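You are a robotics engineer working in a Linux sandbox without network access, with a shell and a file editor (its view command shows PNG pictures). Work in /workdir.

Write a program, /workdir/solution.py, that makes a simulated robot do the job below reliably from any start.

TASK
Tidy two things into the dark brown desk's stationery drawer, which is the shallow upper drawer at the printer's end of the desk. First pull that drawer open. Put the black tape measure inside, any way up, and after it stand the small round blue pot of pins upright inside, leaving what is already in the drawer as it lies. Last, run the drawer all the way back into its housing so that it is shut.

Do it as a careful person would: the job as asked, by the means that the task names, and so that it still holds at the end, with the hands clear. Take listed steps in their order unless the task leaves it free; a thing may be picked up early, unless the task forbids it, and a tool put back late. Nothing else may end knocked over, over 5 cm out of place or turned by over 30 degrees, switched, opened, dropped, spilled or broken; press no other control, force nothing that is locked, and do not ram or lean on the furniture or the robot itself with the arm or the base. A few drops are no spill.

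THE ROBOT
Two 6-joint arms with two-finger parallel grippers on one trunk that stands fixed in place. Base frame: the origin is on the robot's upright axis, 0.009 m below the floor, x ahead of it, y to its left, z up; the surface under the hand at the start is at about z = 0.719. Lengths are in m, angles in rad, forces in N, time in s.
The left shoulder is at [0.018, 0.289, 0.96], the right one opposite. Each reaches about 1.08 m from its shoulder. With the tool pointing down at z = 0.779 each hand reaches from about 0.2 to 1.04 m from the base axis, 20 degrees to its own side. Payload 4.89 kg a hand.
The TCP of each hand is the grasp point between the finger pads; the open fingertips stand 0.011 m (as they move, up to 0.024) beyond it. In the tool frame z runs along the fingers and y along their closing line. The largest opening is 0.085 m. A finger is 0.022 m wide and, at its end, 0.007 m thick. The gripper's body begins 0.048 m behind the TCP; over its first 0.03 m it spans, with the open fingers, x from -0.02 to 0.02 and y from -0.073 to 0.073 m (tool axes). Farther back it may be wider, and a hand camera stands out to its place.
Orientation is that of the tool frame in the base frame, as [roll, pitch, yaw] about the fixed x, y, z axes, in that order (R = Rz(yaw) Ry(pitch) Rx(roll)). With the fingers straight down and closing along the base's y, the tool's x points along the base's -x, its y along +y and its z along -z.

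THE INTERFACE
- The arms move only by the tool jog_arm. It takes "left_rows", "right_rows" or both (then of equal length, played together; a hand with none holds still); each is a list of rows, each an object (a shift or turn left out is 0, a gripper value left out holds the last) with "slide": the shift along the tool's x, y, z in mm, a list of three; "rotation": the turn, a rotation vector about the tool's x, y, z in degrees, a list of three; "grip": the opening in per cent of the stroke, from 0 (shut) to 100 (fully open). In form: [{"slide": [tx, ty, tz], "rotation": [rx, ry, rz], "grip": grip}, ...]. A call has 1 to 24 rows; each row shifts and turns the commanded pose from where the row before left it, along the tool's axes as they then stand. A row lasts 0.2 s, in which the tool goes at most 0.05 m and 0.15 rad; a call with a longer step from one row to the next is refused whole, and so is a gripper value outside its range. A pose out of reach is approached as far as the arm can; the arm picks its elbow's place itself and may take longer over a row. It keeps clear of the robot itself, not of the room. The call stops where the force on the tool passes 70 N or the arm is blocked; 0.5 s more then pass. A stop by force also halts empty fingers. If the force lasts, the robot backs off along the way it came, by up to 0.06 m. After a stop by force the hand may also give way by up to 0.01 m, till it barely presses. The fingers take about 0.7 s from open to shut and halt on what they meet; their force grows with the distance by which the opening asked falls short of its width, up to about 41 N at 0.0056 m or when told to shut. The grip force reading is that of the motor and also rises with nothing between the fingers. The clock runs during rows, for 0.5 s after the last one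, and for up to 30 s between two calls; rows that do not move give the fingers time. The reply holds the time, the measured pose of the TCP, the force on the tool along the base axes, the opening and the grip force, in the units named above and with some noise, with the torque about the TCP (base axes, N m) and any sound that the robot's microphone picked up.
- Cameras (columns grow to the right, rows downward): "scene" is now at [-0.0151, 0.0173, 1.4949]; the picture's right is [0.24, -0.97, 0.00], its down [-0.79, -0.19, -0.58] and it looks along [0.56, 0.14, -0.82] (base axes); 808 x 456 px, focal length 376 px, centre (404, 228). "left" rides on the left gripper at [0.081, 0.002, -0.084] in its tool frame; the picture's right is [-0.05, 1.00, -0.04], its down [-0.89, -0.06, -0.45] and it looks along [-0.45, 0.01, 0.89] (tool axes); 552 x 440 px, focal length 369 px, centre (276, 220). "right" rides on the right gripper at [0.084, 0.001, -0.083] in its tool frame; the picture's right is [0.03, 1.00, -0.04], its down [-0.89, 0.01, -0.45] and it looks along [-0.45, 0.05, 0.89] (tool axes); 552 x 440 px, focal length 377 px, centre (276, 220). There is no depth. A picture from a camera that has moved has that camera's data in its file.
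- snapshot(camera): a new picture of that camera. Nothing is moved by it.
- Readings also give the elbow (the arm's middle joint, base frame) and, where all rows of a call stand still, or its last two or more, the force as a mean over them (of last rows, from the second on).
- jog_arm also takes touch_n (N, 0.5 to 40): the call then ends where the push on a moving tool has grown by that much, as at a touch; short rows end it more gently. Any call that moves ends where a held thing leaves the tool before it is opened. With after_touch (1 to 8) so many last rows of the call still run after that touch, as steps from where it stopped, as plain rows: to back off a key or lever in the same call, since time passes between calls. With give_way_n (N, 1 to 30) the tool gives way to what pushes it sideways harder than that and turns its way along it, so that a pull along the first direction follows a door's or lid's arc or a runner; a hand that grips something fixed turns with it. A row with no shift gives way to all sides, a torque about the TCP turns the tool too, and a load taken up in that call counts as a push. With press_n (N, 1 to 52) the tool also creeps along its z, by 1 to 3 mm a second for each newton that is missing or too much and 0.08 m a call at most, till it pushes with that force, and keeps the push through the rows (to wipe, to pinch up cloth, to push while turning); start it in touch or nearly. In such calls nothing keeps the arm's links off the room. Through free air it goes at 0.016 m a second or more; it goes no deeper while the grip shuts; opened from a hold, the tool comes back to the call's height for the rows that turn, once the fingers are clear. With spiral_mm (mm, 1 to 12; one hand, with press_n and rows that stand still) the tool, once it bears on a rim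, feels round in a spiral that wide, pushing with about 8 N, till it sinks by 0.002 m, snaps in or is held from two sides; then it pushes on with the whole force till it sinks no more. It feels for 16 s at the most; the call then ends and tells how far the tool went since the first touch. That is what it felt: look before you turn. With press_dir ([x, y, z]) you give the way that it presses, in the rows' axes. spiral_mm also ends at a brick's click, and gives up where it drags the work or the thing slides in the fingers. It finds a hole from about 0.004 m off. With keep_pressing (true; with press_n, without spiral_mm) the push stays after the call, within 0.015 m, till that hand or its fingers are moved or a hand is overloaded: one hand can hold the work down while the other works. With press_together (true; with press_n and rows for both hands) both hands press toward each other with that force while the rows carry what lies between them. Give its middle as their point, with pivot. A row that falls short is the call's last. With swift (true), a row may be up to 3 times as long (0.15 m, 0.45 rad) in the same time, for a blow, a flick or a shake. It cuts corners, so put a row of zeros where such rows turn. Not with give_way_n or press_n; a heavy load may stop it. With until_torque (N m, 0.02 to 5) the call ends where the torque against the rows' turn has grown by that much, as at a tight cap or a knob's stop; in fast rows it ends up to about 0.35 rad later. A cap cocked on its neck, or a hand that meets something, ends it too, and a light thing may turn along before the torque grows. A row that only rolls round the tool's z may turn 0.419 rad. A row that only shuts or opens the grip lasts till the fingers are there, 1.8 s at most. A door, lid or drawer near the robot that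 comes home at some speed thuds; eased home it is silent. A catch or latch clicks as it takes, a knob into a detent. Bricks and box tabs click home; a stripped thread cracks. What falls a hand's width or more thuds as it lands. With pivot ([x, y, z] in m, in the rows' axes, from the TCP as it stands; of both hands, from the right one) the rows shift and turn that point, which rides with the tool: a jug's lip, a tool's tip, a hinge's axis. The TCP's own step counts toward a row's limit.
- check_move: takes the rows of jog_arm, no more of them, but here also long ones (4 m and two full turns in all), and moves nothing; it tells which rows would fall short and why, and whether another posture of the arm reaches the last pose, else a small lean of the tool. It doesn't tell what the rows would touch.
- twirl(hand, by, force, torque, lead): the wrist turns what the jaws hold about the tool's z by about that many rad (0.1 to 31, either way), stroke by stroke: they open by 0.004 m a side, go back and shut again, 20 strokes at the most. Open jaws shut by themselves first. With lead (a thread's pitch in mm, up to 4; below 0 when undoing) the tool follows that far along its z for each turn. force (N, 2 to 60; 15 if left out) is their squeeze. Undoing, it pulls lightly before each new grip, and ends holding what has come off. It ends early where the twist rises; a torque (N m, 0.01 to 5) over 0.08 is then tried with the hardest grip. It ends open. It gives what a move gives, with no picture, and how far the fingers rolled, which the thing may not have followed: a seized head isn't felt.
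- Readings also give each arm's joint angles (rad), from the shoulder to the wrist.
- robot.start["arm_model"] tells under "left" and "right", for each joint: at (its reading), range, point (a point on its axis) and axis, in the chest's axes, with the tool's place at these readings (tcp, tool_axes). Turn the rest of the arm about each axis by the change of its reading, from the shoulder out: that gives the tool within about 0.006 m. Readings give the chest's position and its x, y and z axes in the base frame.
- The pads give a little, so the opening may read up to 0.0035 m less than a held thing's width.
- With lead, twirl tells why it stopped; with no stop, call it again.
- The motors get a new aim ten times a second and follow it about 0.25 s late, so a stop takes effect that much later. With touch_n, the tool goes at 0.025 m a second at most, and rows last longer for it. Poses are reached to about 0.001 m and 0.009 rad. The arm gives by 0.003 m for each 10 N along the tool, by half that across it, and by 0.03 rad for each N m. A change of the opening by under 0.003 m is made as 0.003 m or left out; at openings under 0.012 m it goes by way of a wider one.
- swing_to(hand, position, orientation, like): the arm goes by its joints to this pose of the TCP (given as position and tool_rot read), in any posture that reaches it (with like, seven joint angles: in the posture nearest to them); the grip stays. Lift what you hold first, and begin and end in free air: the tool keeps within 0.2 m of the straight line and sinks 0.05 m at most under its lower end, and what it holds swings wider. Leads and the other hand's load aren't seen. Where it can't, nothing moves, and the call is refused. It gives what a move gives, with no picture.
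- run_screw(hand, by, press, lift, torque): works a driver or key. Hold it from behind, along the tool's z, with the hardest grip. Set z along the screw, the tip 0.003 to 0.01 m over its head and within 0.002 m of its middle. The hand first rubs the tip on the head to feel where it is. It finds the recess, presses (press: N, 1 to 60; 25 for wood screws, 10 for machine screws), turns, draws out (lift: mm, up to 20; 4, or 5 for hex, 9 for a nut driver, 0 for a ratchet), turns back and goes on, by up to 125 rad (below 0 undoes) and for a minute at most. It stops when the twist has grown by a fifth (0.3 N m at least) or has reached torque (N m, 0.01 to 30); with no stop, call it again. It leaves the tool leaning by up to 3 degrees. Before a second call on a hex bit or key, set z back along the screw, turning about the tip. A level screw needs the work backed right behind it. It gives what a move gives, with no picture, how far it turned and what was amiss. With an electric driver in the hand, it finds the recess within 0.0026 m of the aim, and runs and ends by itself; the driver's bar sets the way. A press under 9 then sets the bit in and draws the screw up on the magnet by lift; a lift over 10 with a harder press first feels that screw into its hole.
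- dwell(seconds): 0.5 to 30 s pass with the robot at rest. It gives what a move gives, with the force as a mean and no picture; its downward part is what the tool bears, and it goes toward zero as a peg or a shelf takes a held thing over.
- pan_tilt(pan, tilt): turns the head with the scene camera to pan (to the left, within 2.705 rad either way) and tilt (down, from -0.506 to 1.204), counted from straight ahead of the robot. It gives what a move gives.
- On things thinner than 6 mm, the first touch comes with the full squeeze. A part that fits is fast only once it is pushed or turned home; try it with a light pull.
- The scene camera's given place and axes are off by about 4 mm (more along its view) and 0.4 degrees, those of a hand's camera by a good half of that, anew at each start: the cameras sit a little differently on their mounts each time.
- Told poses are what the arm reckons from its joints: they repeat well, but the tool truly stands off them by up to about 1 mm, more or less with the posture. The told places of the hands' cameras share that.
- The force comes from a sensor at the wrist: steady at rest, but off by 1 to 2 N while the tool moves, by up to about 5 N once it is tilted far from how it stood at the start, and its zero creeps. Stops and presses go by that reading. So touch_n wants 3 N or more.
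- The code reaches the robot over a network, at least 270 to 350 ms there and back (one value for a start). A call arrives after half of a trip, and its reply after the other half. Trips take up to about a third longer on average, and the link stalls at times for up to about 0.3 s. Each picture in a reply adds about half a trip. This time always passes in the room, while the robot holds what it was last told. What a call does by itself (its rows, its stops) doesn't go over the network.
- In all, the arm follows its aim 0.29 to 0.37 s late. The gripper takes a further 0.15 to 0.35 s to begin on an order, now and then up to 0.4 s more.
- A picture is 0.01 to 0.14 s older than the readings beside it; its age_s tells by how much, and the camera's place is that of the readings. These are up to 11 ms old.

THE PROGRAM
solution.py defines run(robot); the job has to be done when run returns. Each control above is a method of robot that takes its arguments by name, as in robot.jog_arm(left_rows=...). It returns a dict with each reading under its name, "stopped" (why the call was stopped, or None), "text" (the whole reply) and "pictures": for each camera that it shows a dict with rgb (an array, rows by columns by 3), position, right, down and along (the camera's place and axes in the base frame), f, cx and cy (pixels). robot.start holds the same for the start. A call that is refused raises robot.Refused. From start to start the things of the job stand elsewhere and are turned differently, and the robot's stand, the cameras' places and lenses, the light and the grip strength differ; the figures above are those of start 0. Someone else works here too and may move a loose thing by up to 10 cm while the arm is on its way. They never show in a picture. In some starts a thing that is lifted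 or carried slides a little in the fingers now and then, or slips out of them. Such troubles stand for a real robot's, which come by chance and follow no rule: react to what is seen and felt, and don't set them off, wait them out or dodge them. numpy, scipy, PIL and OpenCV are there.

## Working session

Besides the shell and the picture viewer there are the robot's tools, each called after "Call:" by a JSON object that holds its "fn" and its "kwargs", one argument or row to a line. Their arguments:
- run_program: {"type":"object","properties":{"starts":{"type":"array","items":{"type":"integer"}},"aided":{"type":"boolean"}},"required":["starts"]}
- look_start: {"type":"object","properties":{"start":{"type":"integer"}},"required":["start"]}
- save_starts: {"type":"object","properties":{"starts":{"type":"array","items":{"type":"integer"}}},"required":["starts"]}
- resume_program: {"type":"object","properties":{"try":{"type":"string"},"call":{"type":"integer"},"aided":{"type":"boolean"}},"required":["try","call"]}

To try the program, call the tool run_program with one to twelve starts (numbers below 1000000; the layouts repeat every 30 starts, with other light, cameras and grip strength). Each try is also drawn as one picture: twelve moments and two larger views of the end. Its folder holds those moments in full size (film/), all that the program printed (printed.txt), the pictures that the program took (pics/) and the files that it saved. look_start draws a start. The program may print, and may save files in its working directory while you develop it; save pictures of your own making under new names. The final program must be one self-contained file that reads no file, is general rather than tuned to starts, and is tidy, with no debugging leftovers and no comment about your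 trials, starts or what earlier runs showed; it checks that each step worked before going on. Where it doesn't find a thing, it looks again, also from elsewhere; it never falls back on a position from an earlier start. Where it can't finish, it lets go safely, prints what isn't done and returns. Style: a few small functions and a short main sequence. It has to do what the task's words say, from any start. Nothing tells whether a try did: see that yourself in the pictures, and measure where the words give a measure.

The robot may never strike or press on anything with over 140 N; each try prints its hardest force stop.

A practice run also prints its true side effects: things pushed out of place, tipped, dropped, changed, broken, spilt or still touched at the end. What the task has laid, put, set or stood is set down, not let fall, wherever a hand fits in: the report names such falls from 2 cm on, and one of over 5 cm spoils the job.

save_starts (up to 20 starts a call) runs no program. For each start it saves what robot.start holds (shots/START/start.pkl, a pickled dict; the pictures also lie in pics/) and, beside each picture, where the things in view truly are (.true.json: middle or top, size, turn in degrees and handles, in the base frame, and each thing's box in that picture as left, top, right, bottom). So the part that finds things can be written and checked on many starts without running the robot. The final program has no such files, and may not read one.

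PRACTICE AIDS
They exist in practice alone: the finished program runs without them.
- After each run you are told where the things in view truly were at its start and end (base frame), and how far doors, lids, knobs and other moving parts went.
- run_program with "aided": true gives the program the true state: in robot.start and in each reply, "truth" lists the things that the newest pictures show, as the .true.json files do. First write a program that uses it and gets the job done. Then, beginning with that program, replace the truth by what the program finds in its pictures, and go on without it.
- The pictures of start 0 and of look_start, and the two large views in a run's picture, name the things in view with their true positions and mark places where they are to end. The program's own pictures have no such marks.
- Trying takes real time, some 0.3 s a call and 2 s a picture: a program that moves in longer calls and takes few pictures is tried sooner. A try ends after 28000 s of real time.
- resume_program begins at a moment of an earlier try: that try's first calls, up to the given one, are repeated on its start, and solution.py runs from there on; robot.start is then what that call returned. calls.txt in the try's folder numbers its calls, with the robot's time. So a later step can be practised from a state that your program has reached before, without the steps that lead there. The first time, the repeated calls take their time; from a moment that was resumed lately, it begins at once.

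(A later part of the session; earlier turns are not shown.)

```bash
cd /workdir && ls dev runs | head -100 && cat dev/build.sh && cat dev/p1.py
```

```text
dev:
build.sh
data.py
ed.py
fake.py
fitdims.py
geo.py
lib.py
maps.pkl
mont.py
motion.py
p1.py
p2.py
p3.py
p4.py
rep.py
replay.py
spy.py
stands.py
t2.py
t_all.py
t_corner.py
t_plan.py
t_spot.py
tab.py
v_layer.py
wrap.py
x_drop.py

runs:
002_start1
004_start0
005_start0
005_start3
006_start0
007_start17
008_start32
008_start35
008_start47
008_start58
009_start33
009_start37
009_start39
009_start40
009_start46
009_start51
009_start53
009_start54
013_start0
013_start1
014_start17
014_start2
014_start33
014_start35
014_start75
014_start88
015_start33
016_start2
017_start33
018_start17
018_start23
018_start28
018_start75
018_start88
018_start93
019_start88
020_start93
021_start88
022_start88
023_start88
024_start167
024_start17
024_start23
024_start33
024_start88
024_start93
025_start167
026_start167
027_start4
027_start5
027_start6
027_start7
#!/bin/bash
cd /workdir
cat dev/p1.py dev/p2.py dev/p3.py dev/p4.py > solution.py
if [ "$1" != clean ]; then cat dev/spy.py $2 dev/wrap.py >> solution.py; fi
python3 -m py_compile solution.py && wc -l solution.py
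"""Tidy the tape measure and the pot of pins into the desk's stationery drawer.

Work is done in the desk's frame, which is found anew by the cameras: its origin is the front corner
of the desk top at the printer's end, x runs into the desk, y along its front and z up.
A pose is (x, y, z, yaw, lean): the fingers close level and lean from straight down toward yaw.
"""
from collections import namedtuple

import cv2
import numpy as np
from scipy import ndimage, optimize
from scipy.spatial import cKDTree
from scipy.spatial.transform import Rotation

UP = np.array([0.0, 0.0, 1.0])
YAWS = np.arange(24) * np.pi / 12

# The robot's build. Boxes are given by their low and high corners.
STROKE = 0.085
UPPER_ARM, FOREARM, WRIST_SIDE, WRIST_LINK, HAND = 0.425, 0.392, 0.134, 0.1, 0.242
CAMERA, CAMERA_PITCH = np.array([0.083, 0.0, -0.084]), 0.465
TRUNK = [((-0.2, -0.58, 0.0), (0.152, 0.58, 0.8))]

# The furniture's build, in the desk's frame, with the drawer shut.
ROUGH_DESK_HEIGHT = 0.712
HANDLE, BAR_LENGTH = np.array([-0.009, 0.230, -0.110]), 0.07
DRAWER_FLOOR, DRAWER_TRAVEL, SAFE_HEIGHT = -0.179, 0.372, 0.115
DRAWER_FRONT, DRAWER_SIDES, HUTCH_FRONT = 0.048, (0.056, 0.402), 0.43
FURNITURE = [((0.0, 0.0, -0.7), (0.8, 1.62, 0.0)),  # desk
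             ((0.44, 0.0, 0.13), (0.8, 1.62, 0.47)),  # hutch and what stands on it
             ((0.43, 0.0, 0.0), (0.8, 0.04, 0.15)),  # hutch's end board
             ((0.43, 0.455, 0.0), (0.8, 0.49, 0.15)),  # hutch's middle board
             ((0.44, 0.45, 0.13), (0.8, 1.62, 0.9)),  # lamp and shelves
             ((-0.55, 0.43, -0.7), (0.0, 1.1, 0.0)),  # chair
             ((-0.8, 0.47, -0.7), (-0.45, 1.05, 0.55))]  # chair back

# A level place: how high things lie on it, how much lighter than it a black one may look, and the warmth it casts.
Surface = namedtuple("Surface", "level low high clutter_height black cast")
Thing = namedtuple("Thing", "name radius lies")
# A way a thing can lie: its parts as (colour, points), and its grips as (yaw, width, lean that stands it up).
Lie = namedtuple("Lie", "odds parts grip_height grips")
Sighting = namedtuple("Sighting", "score lie place surface clutter")
Plan = namedtuple("Plan", "cost arm width pick place")

DESK = Surface(0.0, np.array([0.01, 0.01]), np.array([0.52, 1.1]), 0.055, 0.55, -0.05)
HANDY = DESK._replace(low=np.array([0.07, 0.12]), high=np.array([0.2, 0.36]))


class Failed(Exception):
    """A step could not be done."""


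# ---------------------------------------------------------------- geometry

def first(values):
    return values[0]


def unit(v):
    return v / np.linalg.norm(v, axis=-1, keepdims=True)


def dot(a, b):
    return np.sum(a * b, axis=-1)


def about_z(angle):
    return Rotation.from_euler("z", angle).as_matrix()


def grid(*axes):
    """All combinations of the given values, one to a row."""
    return np.stack(np.meshgrid(*axes, indexing="ij"), -1).reshape(-1, len(axes)).astype(float)


def eased(steps):
    """Shares from 0 to 1 in steps that are short at both ends."""
    share = np.linspace(0, 1, steps + 1)
    return share**2 * (3 - 2 * share)


def shifted(pose, x=0.0, y=0.0, z=0.0):
    return pose + np.array([x, y, z, 0.0, 0.0])


def above(pose):
    """The same poses at the height at which a held thing clears what stands on the desk."""
    return np.where(np.arange(5) == 2, SAFE_HEIGHT, pose)


def climb(score, guess, steps):
    """The best values near a guess, and their score."""
    simplex = np.vstack([guess, guess + np.diag(steps)])
    best = optimize.minimize(lambda v: -score(v), guess, method="Nelder-Mead",
                             options={"initial_simplex": simplex, "xatol": 2e-4, "fatol": 1e-3})
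    return best.x, -best.fun


def tool_axes(pose):
    """The tool's x, y and z axes, as columns, for one pose or many."""
    yaw, lean = pose[..., 3], pose[..., 4:5]
    ahead = np.stack([np.cos(yaw), np.sin(yaw), np.zeros_like(yaw)], -1)
    y, z = np.cross(UP, ahead), np.sin(lean) * ahead - np.cos(lean) * UP
    return np.stack([np.cross(y, z), y, z], -1)


def view(target, distance, yaw, slant):
    """Poses whose camera looks at a target from a distance, slanted from straight down toward yaw."""
    pose = np.zeros(np.shape(slant) + (5,))
    pose[..., 3], pose[..., 4] = yaw, slant
    eye = target - distance * tool_axes(pose)[..., 2]
    pose[..., 4] -= CAMERA_PITCH
    pose[..., :3] = eye - tool_axes(pose) @ CAMERA
    return pose


def gap(points, boxes, clutter=()):
    """Distance of points from the nearest box or clutter, which is (tree of ground points, top)."""
    nearest = np.full(points.shape[:-1], 0.2)
    for low, high in boxes:
        outside = np.maximum(np.maximum(low - points, points - high), 0)
        nearest = np.minimum(nearest, np.linalg.norm(outside, axis=-1))
    for ground, top in clutter:
        aside = ground.query(points[..., :2], distance_upper_bound=0.1)[0]
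        nearest = np.minimum(nearest, np.hypot(aside, np.maximum(points[..., 2] - top, 0)))
    return nearest


class Frame:
    """The working frame, as it stands in the robot's base frame."""

    def __init__(self):
        self.origin, self.axes = ROUGH_DESK_HEIGHT * UP, np.eye(3)

    def move(self, origin, yaw=0.0):
        self.origin, self.axes = self.to_base(origin), self.axes @ about_z(yaw)

    def to_base(self, points):
        return self.origin + points @ self.axes.T

    def from_base(self, points):
        return (points - self.origin) @ self.axes


# ---------------------------------------------------------------- the robot

def woodiness(warmth):
    """How like wood a colour is, from -1 to 1."""
    return np.nan_to_num(np.clip((warmth - 0.26) / 0.12, -1, 1))


class Picture:
    """A picture as layers: lightness, redness, warmth of colour (unknown behind the robot) and likeness to wood."""

    def __init__(self, data, arms):
        self.frame, self.place = arms[0].frame, np.array(data["position"])
        self.axes = np.array([data["right"], data["down"], data["along"]])
        self.focal, self.centre = data["f"], np.array([data["cx"], data["cy"]]) - 0.5
        red, green, blue = cv2.split(np.log(cv2.GaussianBlur(data["rgb"].astype(np.float32), (0, 0), 0.8) + 6))
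        hidden = np.zeros(red.shape, np.uint8)
        for arm in arms:
            middles, radii = arm.balls(arm.pose[None], arm.reading("gripper_width"))
            depths = (self.frame.to_base(middles[0]) - self.place) @ self.axes[2]
            for pixel, radius, depth in zip(self.project(middles[0]).astype(int), radii, depths):
                if depth > 0.05 + radius:
                    cv2.circle(hidden, pixel, int(self.focal * (1.25 * radius + 0.004) / depth), 1, -1)
        self.light, self.redness, warmth = (red + green + blue) / 3, red - green, red - blue
        # A hand's camera takes its own black fingers as neutral, the head's camera the room.
        neutral = np.percentile(cv2.blur(warmth, (7, 7))[hidden == (len(arms) == 1)], 15)
        self.warmth = np.where(hidden, np.nan, warmth - neutral)
        self.wood = woodiness(self.warmth)

    @property
    def eye(self):
        return self.frame.from_base(self.place)

    def project(self, points):
        seen = (self.frame.to_base(points) - self.place) @ self.axes.T
        return self.centre + self.focal * seen[..., :2] / np.maximum(seen[..., 2:], 1e-3)

    def sample(self, layer, points, outside=0.0):
        pixels = np.moveaxis(self.project(points)[..., ::-1], -1, 0)
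        return ndimage.map_coordinates(layer, pixels, order=1, cval=outside)

    def on_level(self, pixels, height):
        ray = ((pixels - self.centre) / self.focal @ self.axes[:2] + self.axes[2]) @ self.frame.axes
        return self.eye + ray * (height - self.eye[2]) / np.minimum(ray[..., 2:], -1e-3)


class Arm:
    """One arm, read and moved in the working frame."""

    def __init__(self, robot, name, frame):
        self.robot, self.name, self.frame, self.state = robot, name, frame, dict(robot.start)
        self.other, self.parked, self.berth = None, False, 0.0

    def reading(self, what):
        return self.state[f"{self.name}_{what}"]

    @property
    def shoulder(self):
        on_chest = self.robot.start["arm_model"][self.name]["point"][0]
        return self.frame.from_base(np.add(on_chest, self.state["chest position"]))

    @property
    def rotation(self):
        return self.frame.axes.T @ Rotation.from_euler("xyz", self.reading("tool_rot")).as_matrix()

    @property
    def pose(self):
        x, y, z = self.rotation.T
        place = self.frame.from_base(self.reading("position"))
        return self.unwound(np.r_[place, np.arctan2(-y[0], y[1]), np.arctan2(-x[2], -z[2])])

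    @property
    def rest(self):
        """The pose drawn up and in from the first one, clear of the desk."""
        at_start = self.frame.from_base(self.robot.start[f"{self.name}_position"])
        outward = unit((at_start - self.shoulder) * [1, 1, 0])
        return np.r_[self.shoulder + 0.38 * outward + 0.47 * UP, np.arctan2(outward[1], outward[0]), 0]

    @property
    def force(self):
        return self.reading("contact_force") @ self.frame.axes

    @property
    def blocked(self):
        return "blocked" in (self.state["stopped"] or "")

    def posture(self, pose):
        """The arm's bends from shoulder to wrist, the reach to spare, and its first and last turns."""
        axes = tool_axes(pose)
        x, z = axes[..., 0], axes[..., 2]
        offset = WRIST_SIDE if self.name == "right" else -WRIST_SIDE
        wrist = pose[..., :3] - HAND * z - self.shoulder
        radius = np.maximum(np.hypot(wrist[..., 0], wrist[..., 1]), WRIST_SIDE)
        swing = np.arctan2(wrist[..., 1], wrist[..., 0]) - np.arcsin(offset / radius)
        side = np.stack([-np.sin(swing), np.cos(swing), np.zeros_like(swing)], -1)
        link = unit(np.cross(z, side))
        end = wrist - WRIST_LINK * link - offset * side
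        span = np.linalg.norm(end, axis=-1, keepdims=True)
        along = np.minimum((span**2 + UPPER_ARM**2 - FOREARM**2) / (2 * span), UPPER_ARM)
        elbow = along * unit(end) + np.sqrt(UPPER_ARM**2 - along**2) * np.cross(unit(end), side)
        out = offset * side
        bends = [0 * out, 1.1 * out, elbow + out, elbow, end, end + out, wrist]
        spare = np.minimum(UPPER_ARM + FOREARM - span[..., 0], radius - 0.25)
        roll = np.arctan2(dot(np.cross(link, -x), z), dot(link, -x))
        return self.shoulder + np.stack(bends, -2), spare, swing, roll

    def unwound(self, pose):
        """The same poses, their yaw counted so that the last joint stays in range between them."""
        _, _, swing, roll = self.posture(pose)
        pose = np.array(pose, float)
        pose[..., 3] += 2 * np.pi * np.round((swing - roll - pose[..., 3]) / (2 * np.pi))
        return pose

    def balls(self, poses, opening):
        """Middles and radii of balls that cover the fingers, the hand, its camera and the links."""
        half = opening / 2
        finger = [(half + 0.002, 0.006, 0.011), (half + 0.008, -0.018, 0.013),
                  (half + 0.018, -0.042, 0.017), (0.052, -0.078, 0.02)]
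        balls = np.array([(0, s * y, z, r) for y, z, r in finger for s in (1, -1)]
                         + [(0, 0, z, 0.041) for z in (-0.11, -0.15, -0.2)]
                         + [(*CAMERA, 0.028), (0.065, 0, -0.115, 0.03)])
        hand = poses[:, None, :3] + np.einsum("nij,kj->nki", tool_axes(poses), balls[:, :3])
        bends = self.posture(poses)[0]
        counts, radii = (2, 6, 2, 7, 3, 2), np.array([0.075, 0.075, 0.075, 0.07, 0.064, 0.052]) + self.berth
        links = [bends[:, i] + share * (bends[:, i + 1] - bends[:, i])
                 for i, count in enumerate(counts) for share in np.arange(1, count + 1) / count]
        return np.concatenate([hand, np.stack(links, 1)], 1), np.r_[balls[:, 3], np.repeat(radii, counts)]

    def room(self, poses, boxes, clutter=(), opening=STROKE):
        """How much room the arm has at each pose; below zero where it collides or cannot reach."""
        middles, radii = self.balls(poses, opening)
        _, spare, _, roll = self.posture(poses)
        other_arm = cKDTree(self.other.balls(self.other.rest[None], STROKE)[0][0])
        nearest = np.min([gap(middles, boxes, clutter), gap(self.frame.to_base(middles), TRUNK),
                          other_arm.query(middles, distance_upper_bound=0.25)[0] - 0.07], 0)
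        return np.where(np.abs(roll) < 2.98, np.minimum((nearest - radii).min(1), spare - 0.002), -1.0)

    def room_on_way(self, starts, goals):
        """The least room on each of many straight ways."""
        change = self.unwound(goals) - self.unwound(starts)
        return np.min([self.room(starts + share * change, FURNITURE) for share in eased(12)[1:]], 0)

    def room_to_rise(self, poses, *obstacles):
        """The least room on the way straight up from each pose."""
        return np.min([self.room(poses + share * (above(poses) - poses), *obstacles) for share in eased(4)], 0)

    def jog(self, rows, **options):
        """Play rows; returns whether they ran to their end. Once blocked, the links get a wider berth."""
        for done in range(0, len(rows), 24):
            reply = self.robot.jog_arm(**{f"{self.name}_rows": rows[done:done + 24]}, **options)
            self.state.update(reply)
            self.berth += 0.01 * self.blocked
            if reply["stopped"] or "out of reach" in reply["text"]:
                return False
        return True

    def move(self, goal, speed=0.2, **options):
        """Go straight to a pose, easing in and out; returns whether it got there."""
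        start = self.pose
        change = self.unwound(goal) - start
        steps = max(np.linalg.norm(change[:3]) / (0.2 * speed), np.linalg.norm(change[3:]) / 0.12)
        path = start + np.outer(eased(int(1.5 * steps) + 1), change)
        turns = [self.rotation, *tool_axes(path[1:])]
        return self.jog([{"slide": (1000 * shift[:3] @ before).tolist(),
                          "rotation": Rotation.from_matrix(before.T @ after).as_rotvec(degrees=True).tolist()}
                         for shift, before, after in zip(np.diff(path, axis=0), turns, turns[1:])], **options)

    def travel(self, goal):
        """Go to a pose over the furniture, by way of one nearer the shoulder if the straight way lacks room."""
        middle = (self.pose + self.unwound(goal)) / 2
        stops = middle + np.outer([0, 0.1, 0.2, 0.3], np.r_[self.shoulder + 0.2 * UP - middle[:3], 0, 0])
        room = np.minimum(self.room_on_way(self.pose, stops), self.room_on_way(stops, goal))
        best = np.argmax(room.clip(max=0.015).round(3))
        return (best == 0 or self.move(stops[best])) and self.move(goal)

    def grip(self, width):
        """Drive the fingers to a width; returns the width at which they stand."""
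        self.jog([{"grip": float(np.clip(100 * width / STROKE, 0, 100))}])
        return self.reading("gripper_width")

    def look(self):
        return Picture(self.robot.snapshot(camera=self.name)["pictures"][self.name], [self])

    def park(self):
        if not (self.parked or self.rise() and self.move(self.rest)):
            raise Failed(f"the {self.name} arm is blocked")
        self.parked = True

    def rise(self):
        return self.pose[2] > SAFE_HEIGHT - 0.01 or self.move(above(self.pose))


class Body:
    """Both arms, of which one works at a time."""

    def __init__(self, robot):
        self.robot, self.frame, self.aside = robot, Frame(), np.array([0.02, 0, 0])
        self.arms = [Arm(robot, name, self.frame) for name in ("right", "left")]
        self.arms[1].other, self.arms[0].other = self.arms

    def use(self, arm):
        arm.other.park()
        arm.parked = False
        return arm

    def park(self):
        for arm in self.arms:
            arm.park()

    def look_round(self, pan):
        self.robot.pan_tilt(pan=pan, tilt=0.85)
        return Picture(self.robot.snapshot(camera="scene")["pictures"]["scene"], self.arms)

    def look_down_at(self, target, height):
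        """Take a picture of a place from as nearly above as either hand has room for, never twice just alike."""
        self.aside = about_z(2.4) @ self.aside
        slant, yaw = grid(np.arange(-1.0, 1.01, 0.1), YAWS).T
        choices = []
        for arm in self.arms:
            arm.rise()
            poses = arm.unwound(view(target + self.aside, height - target[2], yaw, slant))
            lack = np.sum(np.clip([0.015 - arm.room_on_way(arm.pose, poses), 0.02 - arm.room(poses, FURNITURE),
                                   SAFE_HEIGHT - poses[:, 2]], 0, None), 0)
            cost = np.abs(slant) + 0.08 * np.abs(poses[:, 3] - arm.pose[3]) + 0.3 * arm.parked + 100 * lack
            choices.append((cost.min(), arm, poses[np.argmin(cost)]))
        _, arm, pose = min(choices, key=first)
        self.use(arm).move(pose)
        return arm.look()
```

```bash
cd /workdir && cat dev/p2.py
```

```text
# ---------------------------------------------------------------- finding the desk

def rough_corner(pictures, radius, turn):
    """Match the desk's plan to the wood in view, within a radius and turn of the working frame."""
    cell, size = 0.02, 171
    span = cell * (np.arange(size) - size // 2)
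    levels = []
    for height in (0.0, -0.4):
        seen = np.ma.masked_invalid([p.sample(p.warmth, grid(span, span, [height]), np.nan) for p in pictures])
        levels.append(np.clip((seen.mean(0).filled(np.nan).reshape(size, size) - 0.56) / 0.2, -1, 1))
    top, solid = np.nan_to_num(levels[0]), np.nan_to_num(np.fmin(*levels))
    x, y = np.meshgrid(cell * np.arange(-7.5, 22), cell * np.arange(-7.5, 65), indexing="ij")
    on_desk = (x > 0) & (y > 0)
    plans = 0.6 * on_desk, -1.0 * ~on_desk * (y < 0.9)
    near = np.linalg.norm(grid(span, span), axis=1).reshape(size, size) < radius
    matches = []
    for degrees in np.arange(-turn, turn, 3.0):
        warp = cv2.getRotationMatrix2D((size // 2, size // 2), -degrees, 1)
        match = near * sum(cv2.filter2D(cv2.warpAffine(level, warp, (size, size)), -1, plan, anchor=(8, 8))
                           for level, plan in zip((top, solid), plans))
        best, yaw = np.array(np.unravel_index(np.argmax(match), match.shape)), np.radians(degrees)
        matches.append((match.max(), *about_z(yaw)[:2, :2] @ (span[best] - cell / 2), yaw))
    return np.array(max(matches)[1:])


def exact_corner(picture):
    """Fit the two edges of the desk top, seen from above; returns (x, y, yaw) and a score up to 1."""
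    front, end = np.linspace(0.01, 0.36, 50), np.linspace(0.01, 0.26, 36)

    def contrast(corner, margin):
        sides = [np.vstack([grid([offset], front, [0]), grid(end, [offset], [0])])
                 for offset in margin * np.array([0.3, 0.6, 1, -0.3, -0.6, -1])]
        wood = picture.sample(picture.wood, sides @ about_z(corner[2]).T + [*corner[:2], 0])
        return (wood[:3].mean() - wood[3:].mean()) / 2

    def settle(corner):
        for margin in (0.12, 0.04, 0.012, 0.004):
            corner, score = climb(lambda c: contrast(c, margin), corner, margin * np.array([0.5, 0.5, 2]))
        return corner, score

    return max(map(settle, (np.zeros(3), rough_corner([picture], 0.3, 36))), key=lambda fit: fit[1])


def find_desk(body):
    """Lay the working frame on the desk's corner."""
    given = body.robot.start["pictures"]
    pictures = [Picture(given["scene"], body.arms)] + [Picture(given[arm.name], [arm]) for arm in body.arms]
    body.park()
    pictures += [arm.look() for arm in body.arms]
    for pan in (0.0, -0.7, 0.7):
        pictures.append(body.look_round(pan))
        x, y, yaw = rough_corner(pictures, 1.0, 180)
        body.frame.move(np.array([x, y, 0]), yaw)
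        for _ in range(3):
            pictures.append(body.look_down_at((0.1, 0.14, 0), 0.48))
            (x, y, yaw), score = exact_corner(pictures[-1])
            if score < 0.3:
                break
            body.frame.move(np.array([x, y, 0]), yaw)
            if score > 0.6 and np.hypot(x, y) < 0.04:
                return
    raise Failed("the desk was not found")


# ---------------------------------------------------------------- the drawer

class Drawer:
    """The open drawer: the arm that works it, that arm's grip on it, its walls and its contents."""

    def __init__(self, arm, grip):
        self.arm, self.grip, self.contents = arm, grip, []
        front, (right, left) = DRAWER_FRONT + grip[0] - HANDLE[0], DRAWER_SIDES
        self.inside = Surface(DRAWER_FLOOR, np.array([front, right]), np.array([0.03, left]), 0.025, -0.08, 0.06)
        self.middle = (self.inside.low + self.inside.high) / 2
        self.boxes = FURNITURE + [((front - 0.065, right, -0.2), (front, left, -0.06)),
                                  ((front, right - 0.03, -0.2), (0, right, -0.07)),
                                  ((front, left, -0.2), (0, left + 0.03, -0.07)),
                                  ((front, right, -0.2), (0, left, DRAWER_FLOOR))]


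def fit_bar(pictures, near):
    """Where the pictures show a chrome bar near a place, and a score up to 1. One picture gives no height."""
    bar = grid([0], np.outer([-1, 1], np.linspace(0.014, BAR_LENGTH / 2 - 0.002, 6)).ravel(), [0])
    ends = grid([0], np.outer([-1, 1], BAR_LENGTH / 2 + np.array([0.002, 0.005])).ravel(), [0])

    def likeness(middles):
        scores = []
        for picture in pictures:
            across = unit(np.cross(near - picture.eye, [0, 1, 0]))
            on = np.vstack([bar + d * across for d in (-0.003, -0.001, 0.001, 0.003)])
            beside = np.vstack([bar + d * across for d in (-0.007, 0.007)] + [ends] * 4)
            wood_on, wood_beside = (picture.sample(picture.wood, middles[..., None, :] + points).mean(-1)
                                    for points in (on, beside))
            scores.append((wood_beside - wood_on) / 2)
        return np.mean(scores, 0)

    free = np.array([1, 1, len(pictures) > 1])
    middles = near + free * grid(np.arange(-0.06, 0.03, 0.003), *[np.arange(-0.024, 0.025, 0.003)] * 2)
    return climb(likeness, middles[np.argmax(likeness(middles))], 0.002 * free)


def find_bar(arm, near, views=((0.36, 0.45), (0.22, 1.2))):
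    """Sight the upper drawer's handle from the front, from each (distance, slant)."""
    for aside in (0.0, -0.2, 0.15):
        pictures = []
        for distance, slant in views:
            arm.move(view(near, distance, aside, slant))
            pictures.append(arm.look())
        bar, score = fit_bar(pictures, near)
        if score > 0.5:
            return bar
    raise Failed("the drawer's handle was not found")


def bar_grip(bar):
    """The pose that pinches the handle: leant under the desk's edge, nearly upright once the drawer is out."""
    return np.r_[bar + [-0.001, 0, 0.001], 0, np.interp(HANDLE[0] - bar[0], (0.04, 0.28), (0.64, 0.06))]


def drawn_out(travel):
    return bar_grip(HANDLE - [travel, 0, 0])


def holds_bar(arm):
    return abs(arm.reading("gripper_width") - BAR_LENGTH) < 0.005


def take_bar(arm, grip):
    """Come down over the handle and pinch it by its ends, trying beside the aim if that misses."""
    for x, y in ((0, 0), (-0.003, 0.005), (-0.003, -0.005), (0.006, 0)):
        aim = shifted(grip, x, y)
        arm.move(shifted(aim, x=-0.015, z=0.025))
        if arm.move(aim, touch_n=5):
            arm.grip(0)
            if holds_bar(arm):
                return True
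            arm.grip(STROKE)
    return False


def release_bar(arm):
    arm.grip(STROKE)
    arm.move(shifted(arm.pose, x=-0.012, z=0.035))


def run_drawer(arm, grip, travel):
    """Take the handle and run the drawer till it stands that far out, sighting the handle anew if it is lost."""
    for _ in range(4):
        if take_bar(arm, grip):
            arm.move(np.where([1, 0, 0, 0, 1], drawn_out(travel), arm.pose), speed=0.12, give_way_n=6)
            if holds_bar(arm):
                return
        release_bar(arm)
        grip = bar_grip(find_bar(arm, np.r_[arm.pose[0] + 0.045, HANDLE[1:]], [(0.25, 0.7)]))
    raise Failed("the drawer's handle could not be held")


def longest_pull(arm):
    """How far an arm can draw the drawer out and still lift its hand away."""
    travels = np.linspace(0.03, DRAWER_TRAVEL, 58)
    way = np.array([drawn_out(travel + 0.012) for travel in travels])
    return travels[np.minimum.accumulate(arm.room_to_rise(way, FURNITURE)) > 0.005].max(initial=0)


def open_drawer(body):
    """Pull the drawer out with the arm that can draw it farthest, and see what lies in it."""
    arm = body.use(max(body.arms, key=longest_pull))
    bar = find_bar(arm, HANDLE)
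    body.frame.move((bar - HANDLE) * [0, 1, 1])
    run_drawer(arm, bar_grip(np.r_[bar[0], HANDLE[1:]]), longest_pull(arm))
    drawer = Drawer(arm, arm.pose)
    release_bar(arm)
    if drawer.grip[0] > -0.25:
        raise Failed("the drawer did not open")
    for aside in (-0.07, 0.07):
        picture = body.look_down_at((*drawer.middle + [0.03, aside], DRAWER_FLOOR), 0.27)
        drawer.contents.append(clutter(picture, drawer.inside))
    return drawer


def shut_drawer(body, drawer):
    """Push the drawer back by its handle, ease it home till it bears on its stop, and see that it stays."""
    arm, grip = body.use(drawer.arm), bar_grip(np.r_[drawer.grip[:2] + [0.005, 0], HANDLE[2]])
    arm.travel(above(grip))
    for _ in range(3):
        run_drawer(arm, grip, 0.016)
        arm.move(shifted(arm.pose, x=0.05), speed=0.006, touch_n=14)
        release_bar(arm)
        bar = find_bar(arm, HANDLE)
        if bar[0] > HANDLE[0] - 0.01:
            arm.rise()
            return
        grip = bar_grip(bar)
    raise Failed("the drawer did not go all the way in")
```

```bash
cd /workdir && cat dev/p3.py
```

```text
# ---------------------------------------------------------------- finding the things

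def rings(*levels):
    """Points round an upright axis, for each (radius, height)."""
    return np.array([(r * np.cos(a), r * np.sin(a), z) for r, z in levels for a in YAWS])


def on_side(points, height):
    """An upright shape laid over with its top toward x and its axis at a height."""
    return points[:, ::-1] + [-0.019, 0, height]


def placed(points, place, level):
    return points @ about_z(place[2]).T + [*place[:2], level]


CASE = np.vstack([grid([-half, half], [-0.015, 0.015], [height]) for half, height in
                  ((0.036, 0), (0.035, 0.034), (0.032, 0.049), (0.024, 0.061), (0.01, 0.068))])
JAR = [("blue", rings((0.02, 0.0), (0.02, 0.01))), ("label", rings((0.02, 0.01), (0.02, 0.022))),
       ("blue", rings((0.02, 0.022), (0.02, 0.031), (0.0125, 0.037))),
       ("white", rings((0.0125, 0.037), (0.0125, 0.045)))]

TAPE = Thing("tape measure", 0.04, [
    Lie(1.0, [("dark", CASE)], 0.033,
        [(half + off, 0.035 + 0.05 * abs(off), 0) for half in (0, np.pi) for off in (-0.4, -0.2, 0, 0.2, 0.4)]
        + [(half + off, 0.07 + 0.03 * abs(off), 0) for half in (-np.pi / 2, np.pi / 2) for off in (-0.12, 0, 0.12)]),
    Lie(0.95, [("dark", CASE[:, [0, 2, 1]] + [0, -0.034, 0.016]), ("white", rings((0.024, 0.031)))], 0.016,
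        [(quarter + off, 0.07 + 0.03 * abs(off), 0) for quarter in YAWS[::6] for off in (-0.15, 0, 0.15)])])
POT = Thing("pot of pins", 0.021, [
    Lie(1.0, JAR, 0.022, [(yaw, 0.04, 0) for yaw in YAWS]),
    Lie(0.87, [(colour, on_side(points, 0.02)) for colour, points in JAR], 0.022,
        [(0, 0.04, np.pi / 2), (np.pi, 0.04, -np.pi / 2)])])


def surface_pixels(picture, surface):
    """Where each pixel's ray meets a surface's level, and whether that is on the surface."""
    ground = picture.on_level(np.dstack(np.indices(picture.wood.shape)[::-1]), surface.level)[..., :2]
    return ground, np.all((ground > surface.low) & (ground < surface.high), -1)


def colours(picture, surface, on_surface):
    """How well each pixel suits the colours of the things, from -1 to 1."""
    plain = -woodiness(picture.warmth - surface.cast)
    blue = np.nan_to_num(np.clip((surface.cast - picture.warmth - 0.17) / 0.2, 0, 1))
    bright = np.clip((picture.light - np.median(picture.light[on_surface]) - surface.black) / 0.2, 0, 1)
    pink = np.clip((picture.redness - np.median(picture.redness[on_surface])) / 0.1, 0, 1)
    layers = {"dark": np.minimum(plain, 1 - 2 * np.max([blue, bright, pink], 0)),
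              "blue": np.minimum(plain, 1.3 * blue - 0.3),
              "label": np.minimum(0.5 + 0.5 * plain, 1 - 2 * blue),
              "white": np.minimum(plain, 0.6 + 0.4 * bright - 1.6 * blue)}
    return {name: np.where(on_surface | (blue > 0), layer, layer.clip(max=0.3)) for name, layer in layers.items()}


def paint(canvas, pixels, value):
    """Fill the outline of a convex shape."""
    return cv2.fillConvexPoly(canvas, cv2.convexHull(np.int32(16 * pixels.clip(-4000, 4000))), value, shift=4)


def fit_lie(picture, layers, lie, pixel, level):
    """Fit a thing, lying one way, to the colours round a pixel.

    Returns the area that it explains, weighed by its odds, a score up to 1 and (x, y, yaw).
    """
    middle = picture.on_level(pixel, level + 0.028)
    size = 0.09 * picture.focal / np.linalg.norm(middle - picture.eye)
    zoom = 80 / size
    crops = [cv2.warpAffine(layers[colour], zoom * np.c_[np.eye(2), size - pixel], (160, 160))
             for colour, _ in lie.parts]

    def drawn(place):
        canvas = np.zeros((160, 160), np.uint8)
        for index, (_, points) in enumerate(lie.parts, 1):
            paint(canvas, zoom * (picture.project(placed(points, place, level)) + size - pixel), index)
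        return canvas

    def gain(place):
        parts = drawn(place)
        return sum(crop[parts == index].sum() for index, crop in enumerate(crops, 1))

    guesses = sorted(grid(middle[:1], middle[1:2], YAWS), key=gain)[-4:]
    place, best = max((climb(gain, guess, [0.006, 0.006, 0.15]) for guess in guesses), key=lambda fit: fit[1])
    away = ndimage.distance_transform_edt(drawn(place) == 0)
    return lie.odds * best, (best / max(np.sum(away == 0), 1) - crops[0][(away > 2) & (away < 8)].mean()) / 2, place


def spot(picture, thing, surface, least):
    """The best sighting of a thing on a surface, if its score is over the least. The hutch is left alone."""
    on_surface = surface_pixels(picture, surface)[1]
    if not on_surface.any():
        return None
    layers = colours(picture, surface, on_surface)
    mask = ndimage.binary_opening((layers[thing.lies[0].parts[0][0]] > 0.5) & on_surface, np.ones((2, 2)))
    _, _, stats, middles = cv2.connectedComponentsWithStats(np.uint8(ndimage.binary_closing(mask, iterations=4)))
    fits = [max(((*fit_lie(picture, layers, lie, middles[blob], surface.level), lie) for lie in thing.lies), key=first)
            for blob in 1 + np.argsort(-stats[1:, 4])[:6] if stats[blob, 4] > 40]
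    fits = [(score, place, lie) for _, score, place, lie in fits if score > least and place[0] < HUTCH_FRONT]
    if not fits:
        return None
    score, place, lie = max(fits, key=first)
    outline = picture.project(placed(np.vstack([points for _, points in lie.parts]), place, surface.level))
    own = paint(np.zeros(mask.shape, np.uint8), outline, 1) > 0
    return Sighting(score, lie, place, surface, clutter(picture, surface, own))


def clutter(picture, surface, apart=False):
    """What else lies on a surface. Glare on the polished desk is told from things by its soft edge."""
    ground, on_surface = surface_pixels(picture, surface)
    if surface is DESK:
        mask = (picture.wood < 0) & (ndimage.morphological_gradient(picture.wood, 5) > 1.3)
    else:
        mask = picture.warmth < 0.5 * np.nanmedian(picture.warmth[on_surface])
        mask |= picture.redness > np.median(picture.redness[on_surface]) + 0.15
        mask |= ndimage.black_tophat(picture.light, 11) > 0.55
    apart = ndimage.binary_dilation(np.isnan(picture.warmth) | apart, iterations=12)
    blobs = ndimage.label(ndimage.binary_fill_holes(mask & on_surface) & ~apart, np.ones((3, 3)))[0]
    mask = (blobs > 0) & (np.bincount(blobs.ravel())[blobs] > 25)
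    return cKDTree(np.unique(np.round(ground[mask] / 0.003), axis=0) * 0.003), surface.level + surface.clutter_height


def search(body, thing, drawer, last=None):
    """Look for a thing where it last was, over the desk and in the drawer, and make sure of it from close by."""
    places = [(0.22, 0.24), (0.22, 0.55), (0.33, 0.12), (0.08, 0.15), (0.1, 0.45), (0.3, 0.75)]
    if last is not None:
        places = [last[:2], *places[:2], drawer.middle, *places[2:], drawer.middle + [0.1, 0]]
    for height, least in ((0.45, 0.7), (0.36, 0.63)):
        for place in places:
            surface = DESK if place[0] > 0 else drawer.inside
            picture = body.look_down_at((*place, surface.level), height if surface is DESK else 0.26)
            seen = spot(picture, thing, surface, 0.52)
            if seen:
                seen = spot(body.look_down_at((*seen.place[:2], surface.level), 0.26), thing, surface, least)
            if seen:
                return seen
    raise Failed(f"the {thing.name} was not found")
```

```bash
cd /workdir && cat dev/p4.py; cat dev/x_drop.py
```

```text
# ---------------------------------------------------------------- moving the things

def gripping(points, yaws, lean):
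    """Poses that have given points between the pads, just beyond the tool's centre point."""
    poses = np.array([[*point, yaw, lean] for point in points for yaw in yaws])
    poses[:, :3] -= 0.008 * tool_axes(poses)[..., 2]
    return poses


def opening_for(width):
    return min(width + 0.028, STROKE)


def shortfall(room, wanted=0.012):
    """The cost of having less room than wanted; endless where there is next to none."""
    return np.where(room > 0.002, 300 * np.maximum(wanted - room, 0), np.inf)


def free_spots(thing, surface, boxes, lying):
    """The places on a surface with most room round the thing, and that room."""
    spots = grid(*map(np.arange, surface.low, surface.high, (0.015, 0.015)), [surface.level + 0.02])
    walls = [(low, high) for low, high in boxes if high[2] > surface.level]
    room = gap(spots, walls, lying) - thing.radius
    best = np.argsort(-room)[:40]
    return spots[best, :2], room[best]


def carrying_way(pick, place):
    """From above one pose to above another, keeping over the desk or the drawer."""
    middle = (pick + place) / 2
    if max(pick[0], place[0]) > 0:
        middle[:2] = max(middle[0], 0.05), (place if pick[0] > 0 else pick)[1]
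    return above(np.array([pick, middle, place]))


def plans(arm, thing, seen, grips, surface, boxes, lying):
    """Ever better ways for an arm to take a thing and set it on a surface, clear of what is lying there."""
    spots, margins = free_spots(thing, surface, boxes, lying)
    height, (x, y, yaw), best = seen.lie.grip_height, seen.place, np.inf
    for lean in sorted(np.arange(-1.2, 0.81, 0.1), key=abs):
        for width, righting in sorted({grip[1:] for grip in grips}):
            turns, opening = [yaw + grip[0] for grip in grips if grip[1:] == (width, righting)], opening_for(width)
            picks = arm.unwound(gripping([(x, y, seen.surface.level + height)], turns, lean))
            pick_cost = shortfall(arm.room_to_rise(picks, boxes, [seen.clutter], opening))
            pick_cost += abs(lean) + 30 * width + 0.1 * np.abs(picks[:, 3:] - arm.pose[3:]).sum(1) + 0.5 * arm.parked
            if pick_cost.min() >= best:
                continue
            places = arm.unwound(gripping(np.c_[spots, [surface.level + height] * len(spots)], YAWS, lean + righting))
            place_cost = shortfall(arm.room_to_rise(places, boxes, lying, opening))
            place_cost += np.repeat(shortfall(margins, 0.025) / 3, len(YAWS))
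            cost = pick_cost[:, None] + place_cost + 0.1 * np.abs(picks[:, None, 3] - places[:, 3])
            for i, j in zip(*np.unravel_index(np.argsort(cost, axis=None)[:60:3], cost.shape)):
                way = carrying_way(picks[i], places[j])
                if cost[i, j] < best and arm.room_on_way(way[:-1], way[1:]).min() > 0:
                    best = cost[i, j]
                    yield Plan(best, arm, width, picks[i], places[j])


def best_plan(body, *problem):
    return min((plan for arm in body.arms for plan in plans(arm, *problem)), key=first, default=None)


def next_step(body, thing, seen, drawer):
    """A plan into the drawer; failing that, one to a handy spot on the desk, standing the thing up if it can."""
    lying = [*drawer.contents, seen.clutter]
    plan = best_plan(body, thing, seen, seen.lie.grips, drawer.inside, drawer.boxes, lying)
    if plan or stands_inside(seen):
        return plan
    lying = [clutter(body.look_down_at((*(HANDY.low + HANDY.high) / 2, 0), 0.45), DESK)]
    as_it_lies = [(yaw, width, 0) for yaw, width, _ in seen.lie.grips]
    return (best_plan(body, thing, seen, seen.lie.grips, HANDY, drawer.boxes, lying)
            or best_plan(body, thing, seen, as_it_lies, HANDY, drawer.boxes, lying))


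def holding(arm):
    return 0.015 < arm.reading("gripper_width") < STROKE - 0.004


def take(arm, pick, width):
    """Come down round a thing and grip it; returns whether it lies between the pads as it should."""
    arm.grip(opening_for(width))
    if arm.move(pick, touch_n=5) and 0.027 < arm.grip(0) < width + 0.008:
        return True
    withdraw(arm, width)
    return False


def withdraw(arm, width):
    arm.grip(opening_for(width))
    arm.move(shifted(arm.pose, z=0.06), speed=0.08)
    arm.rise()
    arm.grip(STROKE)


def bring(arm, place):
    """Bring a held thing to a place and lower it till it bears; returns whether it got there in the hand."""
    way = *carrying_way(arm.pose, place), shifted(place, z=0.035)
    return (all(arm.move(pose, speed=0.15) and holding(arm) for pose in way)
            and not arm.move(shifted(place, z=-0.02), speed=0.019, touch_n=5) and holding(arm) and not arm.blocked)


def carry(arm, pick, place, width):
    """Set a held thing down at its place, or else back where it was; returns whether it got to its place."""
    arrived = bring(arm, place)
    if not arrived and holding(arm) and not bring(arm, pick) and holding(arm):
        raise Failed(f"the {arm.name} arm is blocked")
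    withdraw(arm, width)
    return arrived


def unmoved(one, other):
    return other is not None and np.linalg.norm(one.place[:2] - other.place[:2]) < 0.012


def stands_inside(seen):
    return seen.surface is not DESK and not any(righting for _, _, righting in seen.lie.grips)


def transfer(body, thing, seen, before, plan):
    """Carry out a plan, unless a last look shows the thing gone; returns whether it was set down as planned."""
    _, arm, width, pick, place = plan
    return (body.use(arm).travel(above(pick))
            and (unmoved(seen, spot(arm.look(), thing, seen.surface, 0.5)) or unmoved(seen, before))
            and take(arm, pick, width) and carry(arm, pick, place, width))


def put_away(body, thing, drawer):
    """Move a thing into the drawer, over again if it was moved or slipped, till it is seen to stand there."""
    before, seen = None, search(body, thing, drawer)
    for _ in range(12):
        plan = next_step(body, thing, seen, drawer)
        settled = not plan or transfer(body, thing, seen, before, plan)
        before, seen = seen, search(body, thing, drawer, plan.arm.pose if plan else seen.place)
        if settled and stands_inside(seen):
            low, high = seen.place[:2] - thing.radius, seen.place[:2] + thing.radius
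            drawer.boxes.append(((*low, DRAWER_FLOOR), (*high, DRAWER_FLOOR + 0.07)))
            drawer.contents.append(seen.clutter)
            return
    raise Failed(f"the {thing.name} could not be put in the drawer")


def let_go(body):
    """Lower whatever a hand still holds till it bears, open the hands and draw them clear."""
    for arm in body.arms:
        if holding(arm):
            arm.move(shifted(arm.pose, z=-0.3), speed=0.025, touch_n=4)
        arm.grip(STROKE)
        arm.rise()


def run(robot):
    body = Body(robot)
    to_do = ["open the drawer", "put the tape measure in", "stand the pot of pins in", "shut the drawer"]
    try:
        find_desk(body)
        drawer = open_drawer(body)
        to_do.pop(0)
        for thing in (TAPE, POT):
            put_away(body, thing, drawer)
            to_do.pop(0)
        shut_drawer(body, drawer)
        print("Done: both things are in the drawer, and it is shut.")
    except (Failed, robot.Refused) as trouble:
        print(f"Stopped, as {trouble}. Not done: {', '.join(to_do)}.")
        let_go(body)


_bring = bring
_dropped = set()
WHERE = 'desk'


def bring(arm, place):
    """practice only: let each thing fall once, tilted"""
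    key = round(float(place[2] - DRAWER_FLOOR + 0.008 * tool_axes(place)[2, 2]), 3) == 0.022
    if key in _dropped: return _bring(arm, place)
    _dropped.add(key)
    rng = np.random.default_rng(int(arm.robot.start['pictures']['scene']['rgb'].sum()) + key)
    way = carrying_way(arm.pose, place); lean = arm.pose[4]
    arm.move(way[0])
    if WHERE == 'desk': goal = np.r_[rng.uniform(0.12, 0.25), rng.uniform(0.2, 0.4), 0.1, way[1][3:]]
    else: goal = np.r_[rng.uniform(-0.2, -0.1), rng.uniform(0.15, 0.3), 0.03, way[2][3:]]; arm.move(way[1])
    arm.move(above(goal))
    tilt = np.array([[*goal[:4], lean + d] for d in (-0.9, 0.9)])
    goal = tilt[np.argmax(arm.room(tilt, FURNITURE))]
    arm.move(goal); arm.grip(STROKE); arm.grip(0)
    return False
```

```bash
cd /workdir && cat dev/spy.py dev/wrap.py dev/rep.py dev/ed.py; grep -n "robot's body" runs/027_start5/log.txt | head -3; grep -n -i "blocked\|leant" runs/027_start4/log.txt | head
```

```text
class Spy:
    def __init__(s, robot):
        s._r = robot; s.start = robot.start; s.Refused = robot.Refused; s.truth = {}; s.shots = []; s.tag = ''
        s._take(robot.start)
    def _take(s, rep):
        for t in rep.get('truth') or []: s.truth[t['name']] = t
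    def __getattr__(s, n):
        f = getattr(s._r, n)
        def g(**k):
            import sys
            rep = f(**k); s._take(rep)
            fr = sys._getframe(1); names = []
            while fr and fr.f_code.co_name not in ('run', 'main'):
                if fr.f_code.co_name not in ('jog', 'look', 'g', '<genexpr>'): names.append(fr.f_code.co_name)
                fr = fr.f_back
            who = '<'.join(names[:3])
            if n == 'snapshot':
                p = rep['pictures'][k['camera']]
                s.shots.append(dict(tag=s.tag, who=who, position=[float(v) for v in p['position']], truth=dict(s.truth)))
                import json; json.dump(s.shots, open('shots.json', 'w'))
                print('  snap', len(s.shots), who, s.tag)
            elif 'right_position' in rep:
                extra = {a: b for a, b in rep.items() if not a.startswith(('left', 'right', 'chest', 'head', 'text', 'time', 'truth', 'pictures', 'stopped'))}
                h = 'left' if 'left_rows' in k else 'right'
                print(f"  {rep['time_s']} {h[0]} {who} {len(k.get(h+'_rows', []))} p{rep[h+'_position']} F{rep[h+'_contact_force']} w{rep[h+'_gripper_width']} g{rep[h+'_grasp_force']}", rep['stopped'] or '', ['stopped '+l for l in rep['text'].split('\n') if 'out of reach' in l] or '', extra or '')
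            return rep
        return g


main = run


def run(robot):
    import contextlib, traceback, pickle
    spy = Spy(robot); G = globals(); keep = []; notes = []; B = []
    np.set_printoptions(precision=3, suppress=True, linewidth=200)
    def true_frame():
        D = spy.truth.get('desk right top drawer')
        if not D: return None
        H = np.array(D['handles'][0]); a = np.array(D['centre']) - H; a[2] = 0; a /= np.linalg.norm(a); H = H + a * D['now']
        axes = np.array([a, np.cross([0, 0, 1], a), [0, 0, 1]]).T
        return H - axes @ np.array([-.006, .231, -.11]), axes
    def hook(name, after):
        f = G[name]
        def g(*a, **k):
            r = f(*a, **k); after(r, *a); return r
        g.__name__ = name; G[name] = g
    def corner(kind):
        def after(r, pics, *a):
            c, sc = (r, 0) if kind == 'rough' else r
            F = (pics[0] if kind == 'rough' else pics).frame; T = true_frame(); e = ''
            if T: d = T[1].T @ F.axes @ about_z(c[2]); e = np.r_[((F.to_base(np.r_[c[:2], 0]) - T[0]) @ T[1]), np.degrees(np.arctan2(d[1, 0], d[0, 0]))]
            print('##', kind, c, round(sc, 2), 'err', e)
        return after
    def on_spot(r, pic, thing, surface, least):
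        t = spy.truth.get(thing.name); e = ''
        if t: c = pic.frame.from_base(t['centre']); e = f"true {c} yaw {t['yaw']} tilt {t['tilt']} err {(r.place[:2] - c[:2]) * 1000 if r else ''}"
        print('## spot', thing.name, 'desk' if surface is DESK else 'drawer', r and (round(float(r.score), 2), [l is r.lie for l in thing.lies].index(True), r.place), e)
    hook('rough_corner', corner('rough')); hook('exact_corner', corner('exact')); hook('spot', on_spot)
    hook('fit_bar', lambda r, *a: print('## bar', (r[0] - HANDLE) * 1000, round(r[1], 2)))
    hook('take', lambda r, arm, *a: (print('## take', r, arm.name, *a), notes.append(f"take:{int(bool(r))}{arm.name[0]}")))
    hook('carry', lambda r, arm, *a: (print('## carry', bool(r), *a), notes.append(f"carry:{int(bool(r))}")))
    init = Picture.__init__
    def pinit(s, data, arms):
        init(s, data, arms)
        keep.append(dict(position=list(data['position']), origin=s.frame.origin, axes=s.frame.axes, arms={a.name: {k: v for k, v in a.state.items() if k.startswith((a.name, 'chest'))} for a in arms}))
    Picture.__init__ = pinit
    with open('log.txt', 'w') as f, contextlib.redirect_stdout(f):
        try: main(spy)
        except Exception: traceback.print_exc(file=f)
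    pickle.dump(keep, open('frames.pkl', 'wb'))
    print([l[:150] for l in open('log.txt').read().split('\n') if l[:1].isalpha()][-1], *notes, len(spy.shots), 'pics')
import sys,glob,re,numpy as np
for d in sorted(glob.glob('/workdir/runs/'+sys.argv[1]+'*'),key=lambda d:(d.split('_start')[0],int(d.split('start')[-1]))):
    L=open(d+'/log.txt').read().split('\n'); out=[]
    n=lambda s:[float(v) for v in re.findall(r'-?\d+\.\d*',s)]
    r=[l for l in L if l.startswith('## rough')][0]; ex=[n(l)[3] for l in L if l.startswith('## exact')]; e0=[n(l)[:3] for l in L if l.startswith('## exact')][0]
    out.append(f"corr{np.round(e0,2)} ex{ex}"); out.append('bar'+str([(round(n(l)[0]),n(l)[-1]) for l in L if l.startswith('## bar')]))
    W=[(n(l.split(' w')[1])[:2],np.linalg.norm(n(l.split('F[')[1])[:3])) for l in L if ' move<run_drawer' in l or (' move<shut_drawer 1 ' in l)]
    if W: out.append(f"w{min(w[0][0] for w in W):.4f} g{max(w[0][1] for w in W):.0f} F{W[0][1]:.0f}/{max(w[1] for w in W):.0f}")
    out.append('tb%d'%sum(' move<take_bar' in l for l in L))
    s=''
    for l in L:
        if l.startswith('## spot'):
            m=re.search(r'(desk|drawer) (None|\((\d\.\d+), (\d))',l); s+=' '+('T' if 'tape' in l else 'P')+('d' if m[1]=='drawer' else '')+(m[3][1:]+('L' if m[4]=='1' else '') if m[3] else '-')
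        if l.startswith('## take'): v=n(l); s+=f" [{l.split()[2][0]} {l.split()[3][0]} l{v[-2]} w{v[-1]:.3f}]"
        if l.startswith('## carry'): s+=f" <{l.split()[2][0]}>"
    print(d.split('/')[-1],*out); print('   ',s)
    for l in L:
        if 'leant' in l or 'stopped' in l and not('move<bring' in l and 'as much as was asked' in l): print('    !',re.sub(r' +',' ',l)[:230])
    if not L[-2].startswith('Done'): print('    !!',[l for l in L if l[:1].isalpha()][-1])
def sub(f,*pairs):
    p=open(f).read()
    for a,b in pairs:
        assert p.count(a)==1,(f,a,p.count(a))
        p=p.replace(a,b)
    open(f,'w').write(p)
118:  256.2 r move<travel<transfer 8 p[0.8123, -0.1492, 0.8436] F[-1.4, 1.1, -0.4] w0.0852 g0.1  ["stopped right hand out of reach, approached as far as the arm can: row 3 (row 3: the arm would meet the robot's body; short by 0.006 m and 0.052 rad)"] 
125:  281.1 r move<travel<transfer 9 p[0.835, -0.1383, 0.8396] F[-1.0, 1.2, -0.3] w0.0852 g0.1  ["stopped right hand out of reach, approached as far as the arm can: row 8 (row 8: the arm would meet the robot's body; short by 0.004 m and 0.07 rad)"] 
138:  313.4 r move<travel<transfer 8 p[0.8288, -0.1392, 0.8387] F[-1.4, 1.4, 0.1] w0.0852 g0.1  ["stopped right hand out of reach, approached as far as the arm can: row 7 (row 7: the arm would meet the robot's body; short by 0.006 m and 0.07 rad)"] 
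147:  270.1 r move<bring<bring 12 p[0.5163, -0.0565, 0.6264] F[-1.1, -1.0, 1.6] w0.0396 g43.6 stopped in row 12 (right hand): the arm was blocked (hand on something outside); the commanded pose is now the measured one  {'the right wrist leant on something, up to 64 N': '', 'hardest press of base, trunk or arm so far': '49 N', 'stops so far': 1}
```

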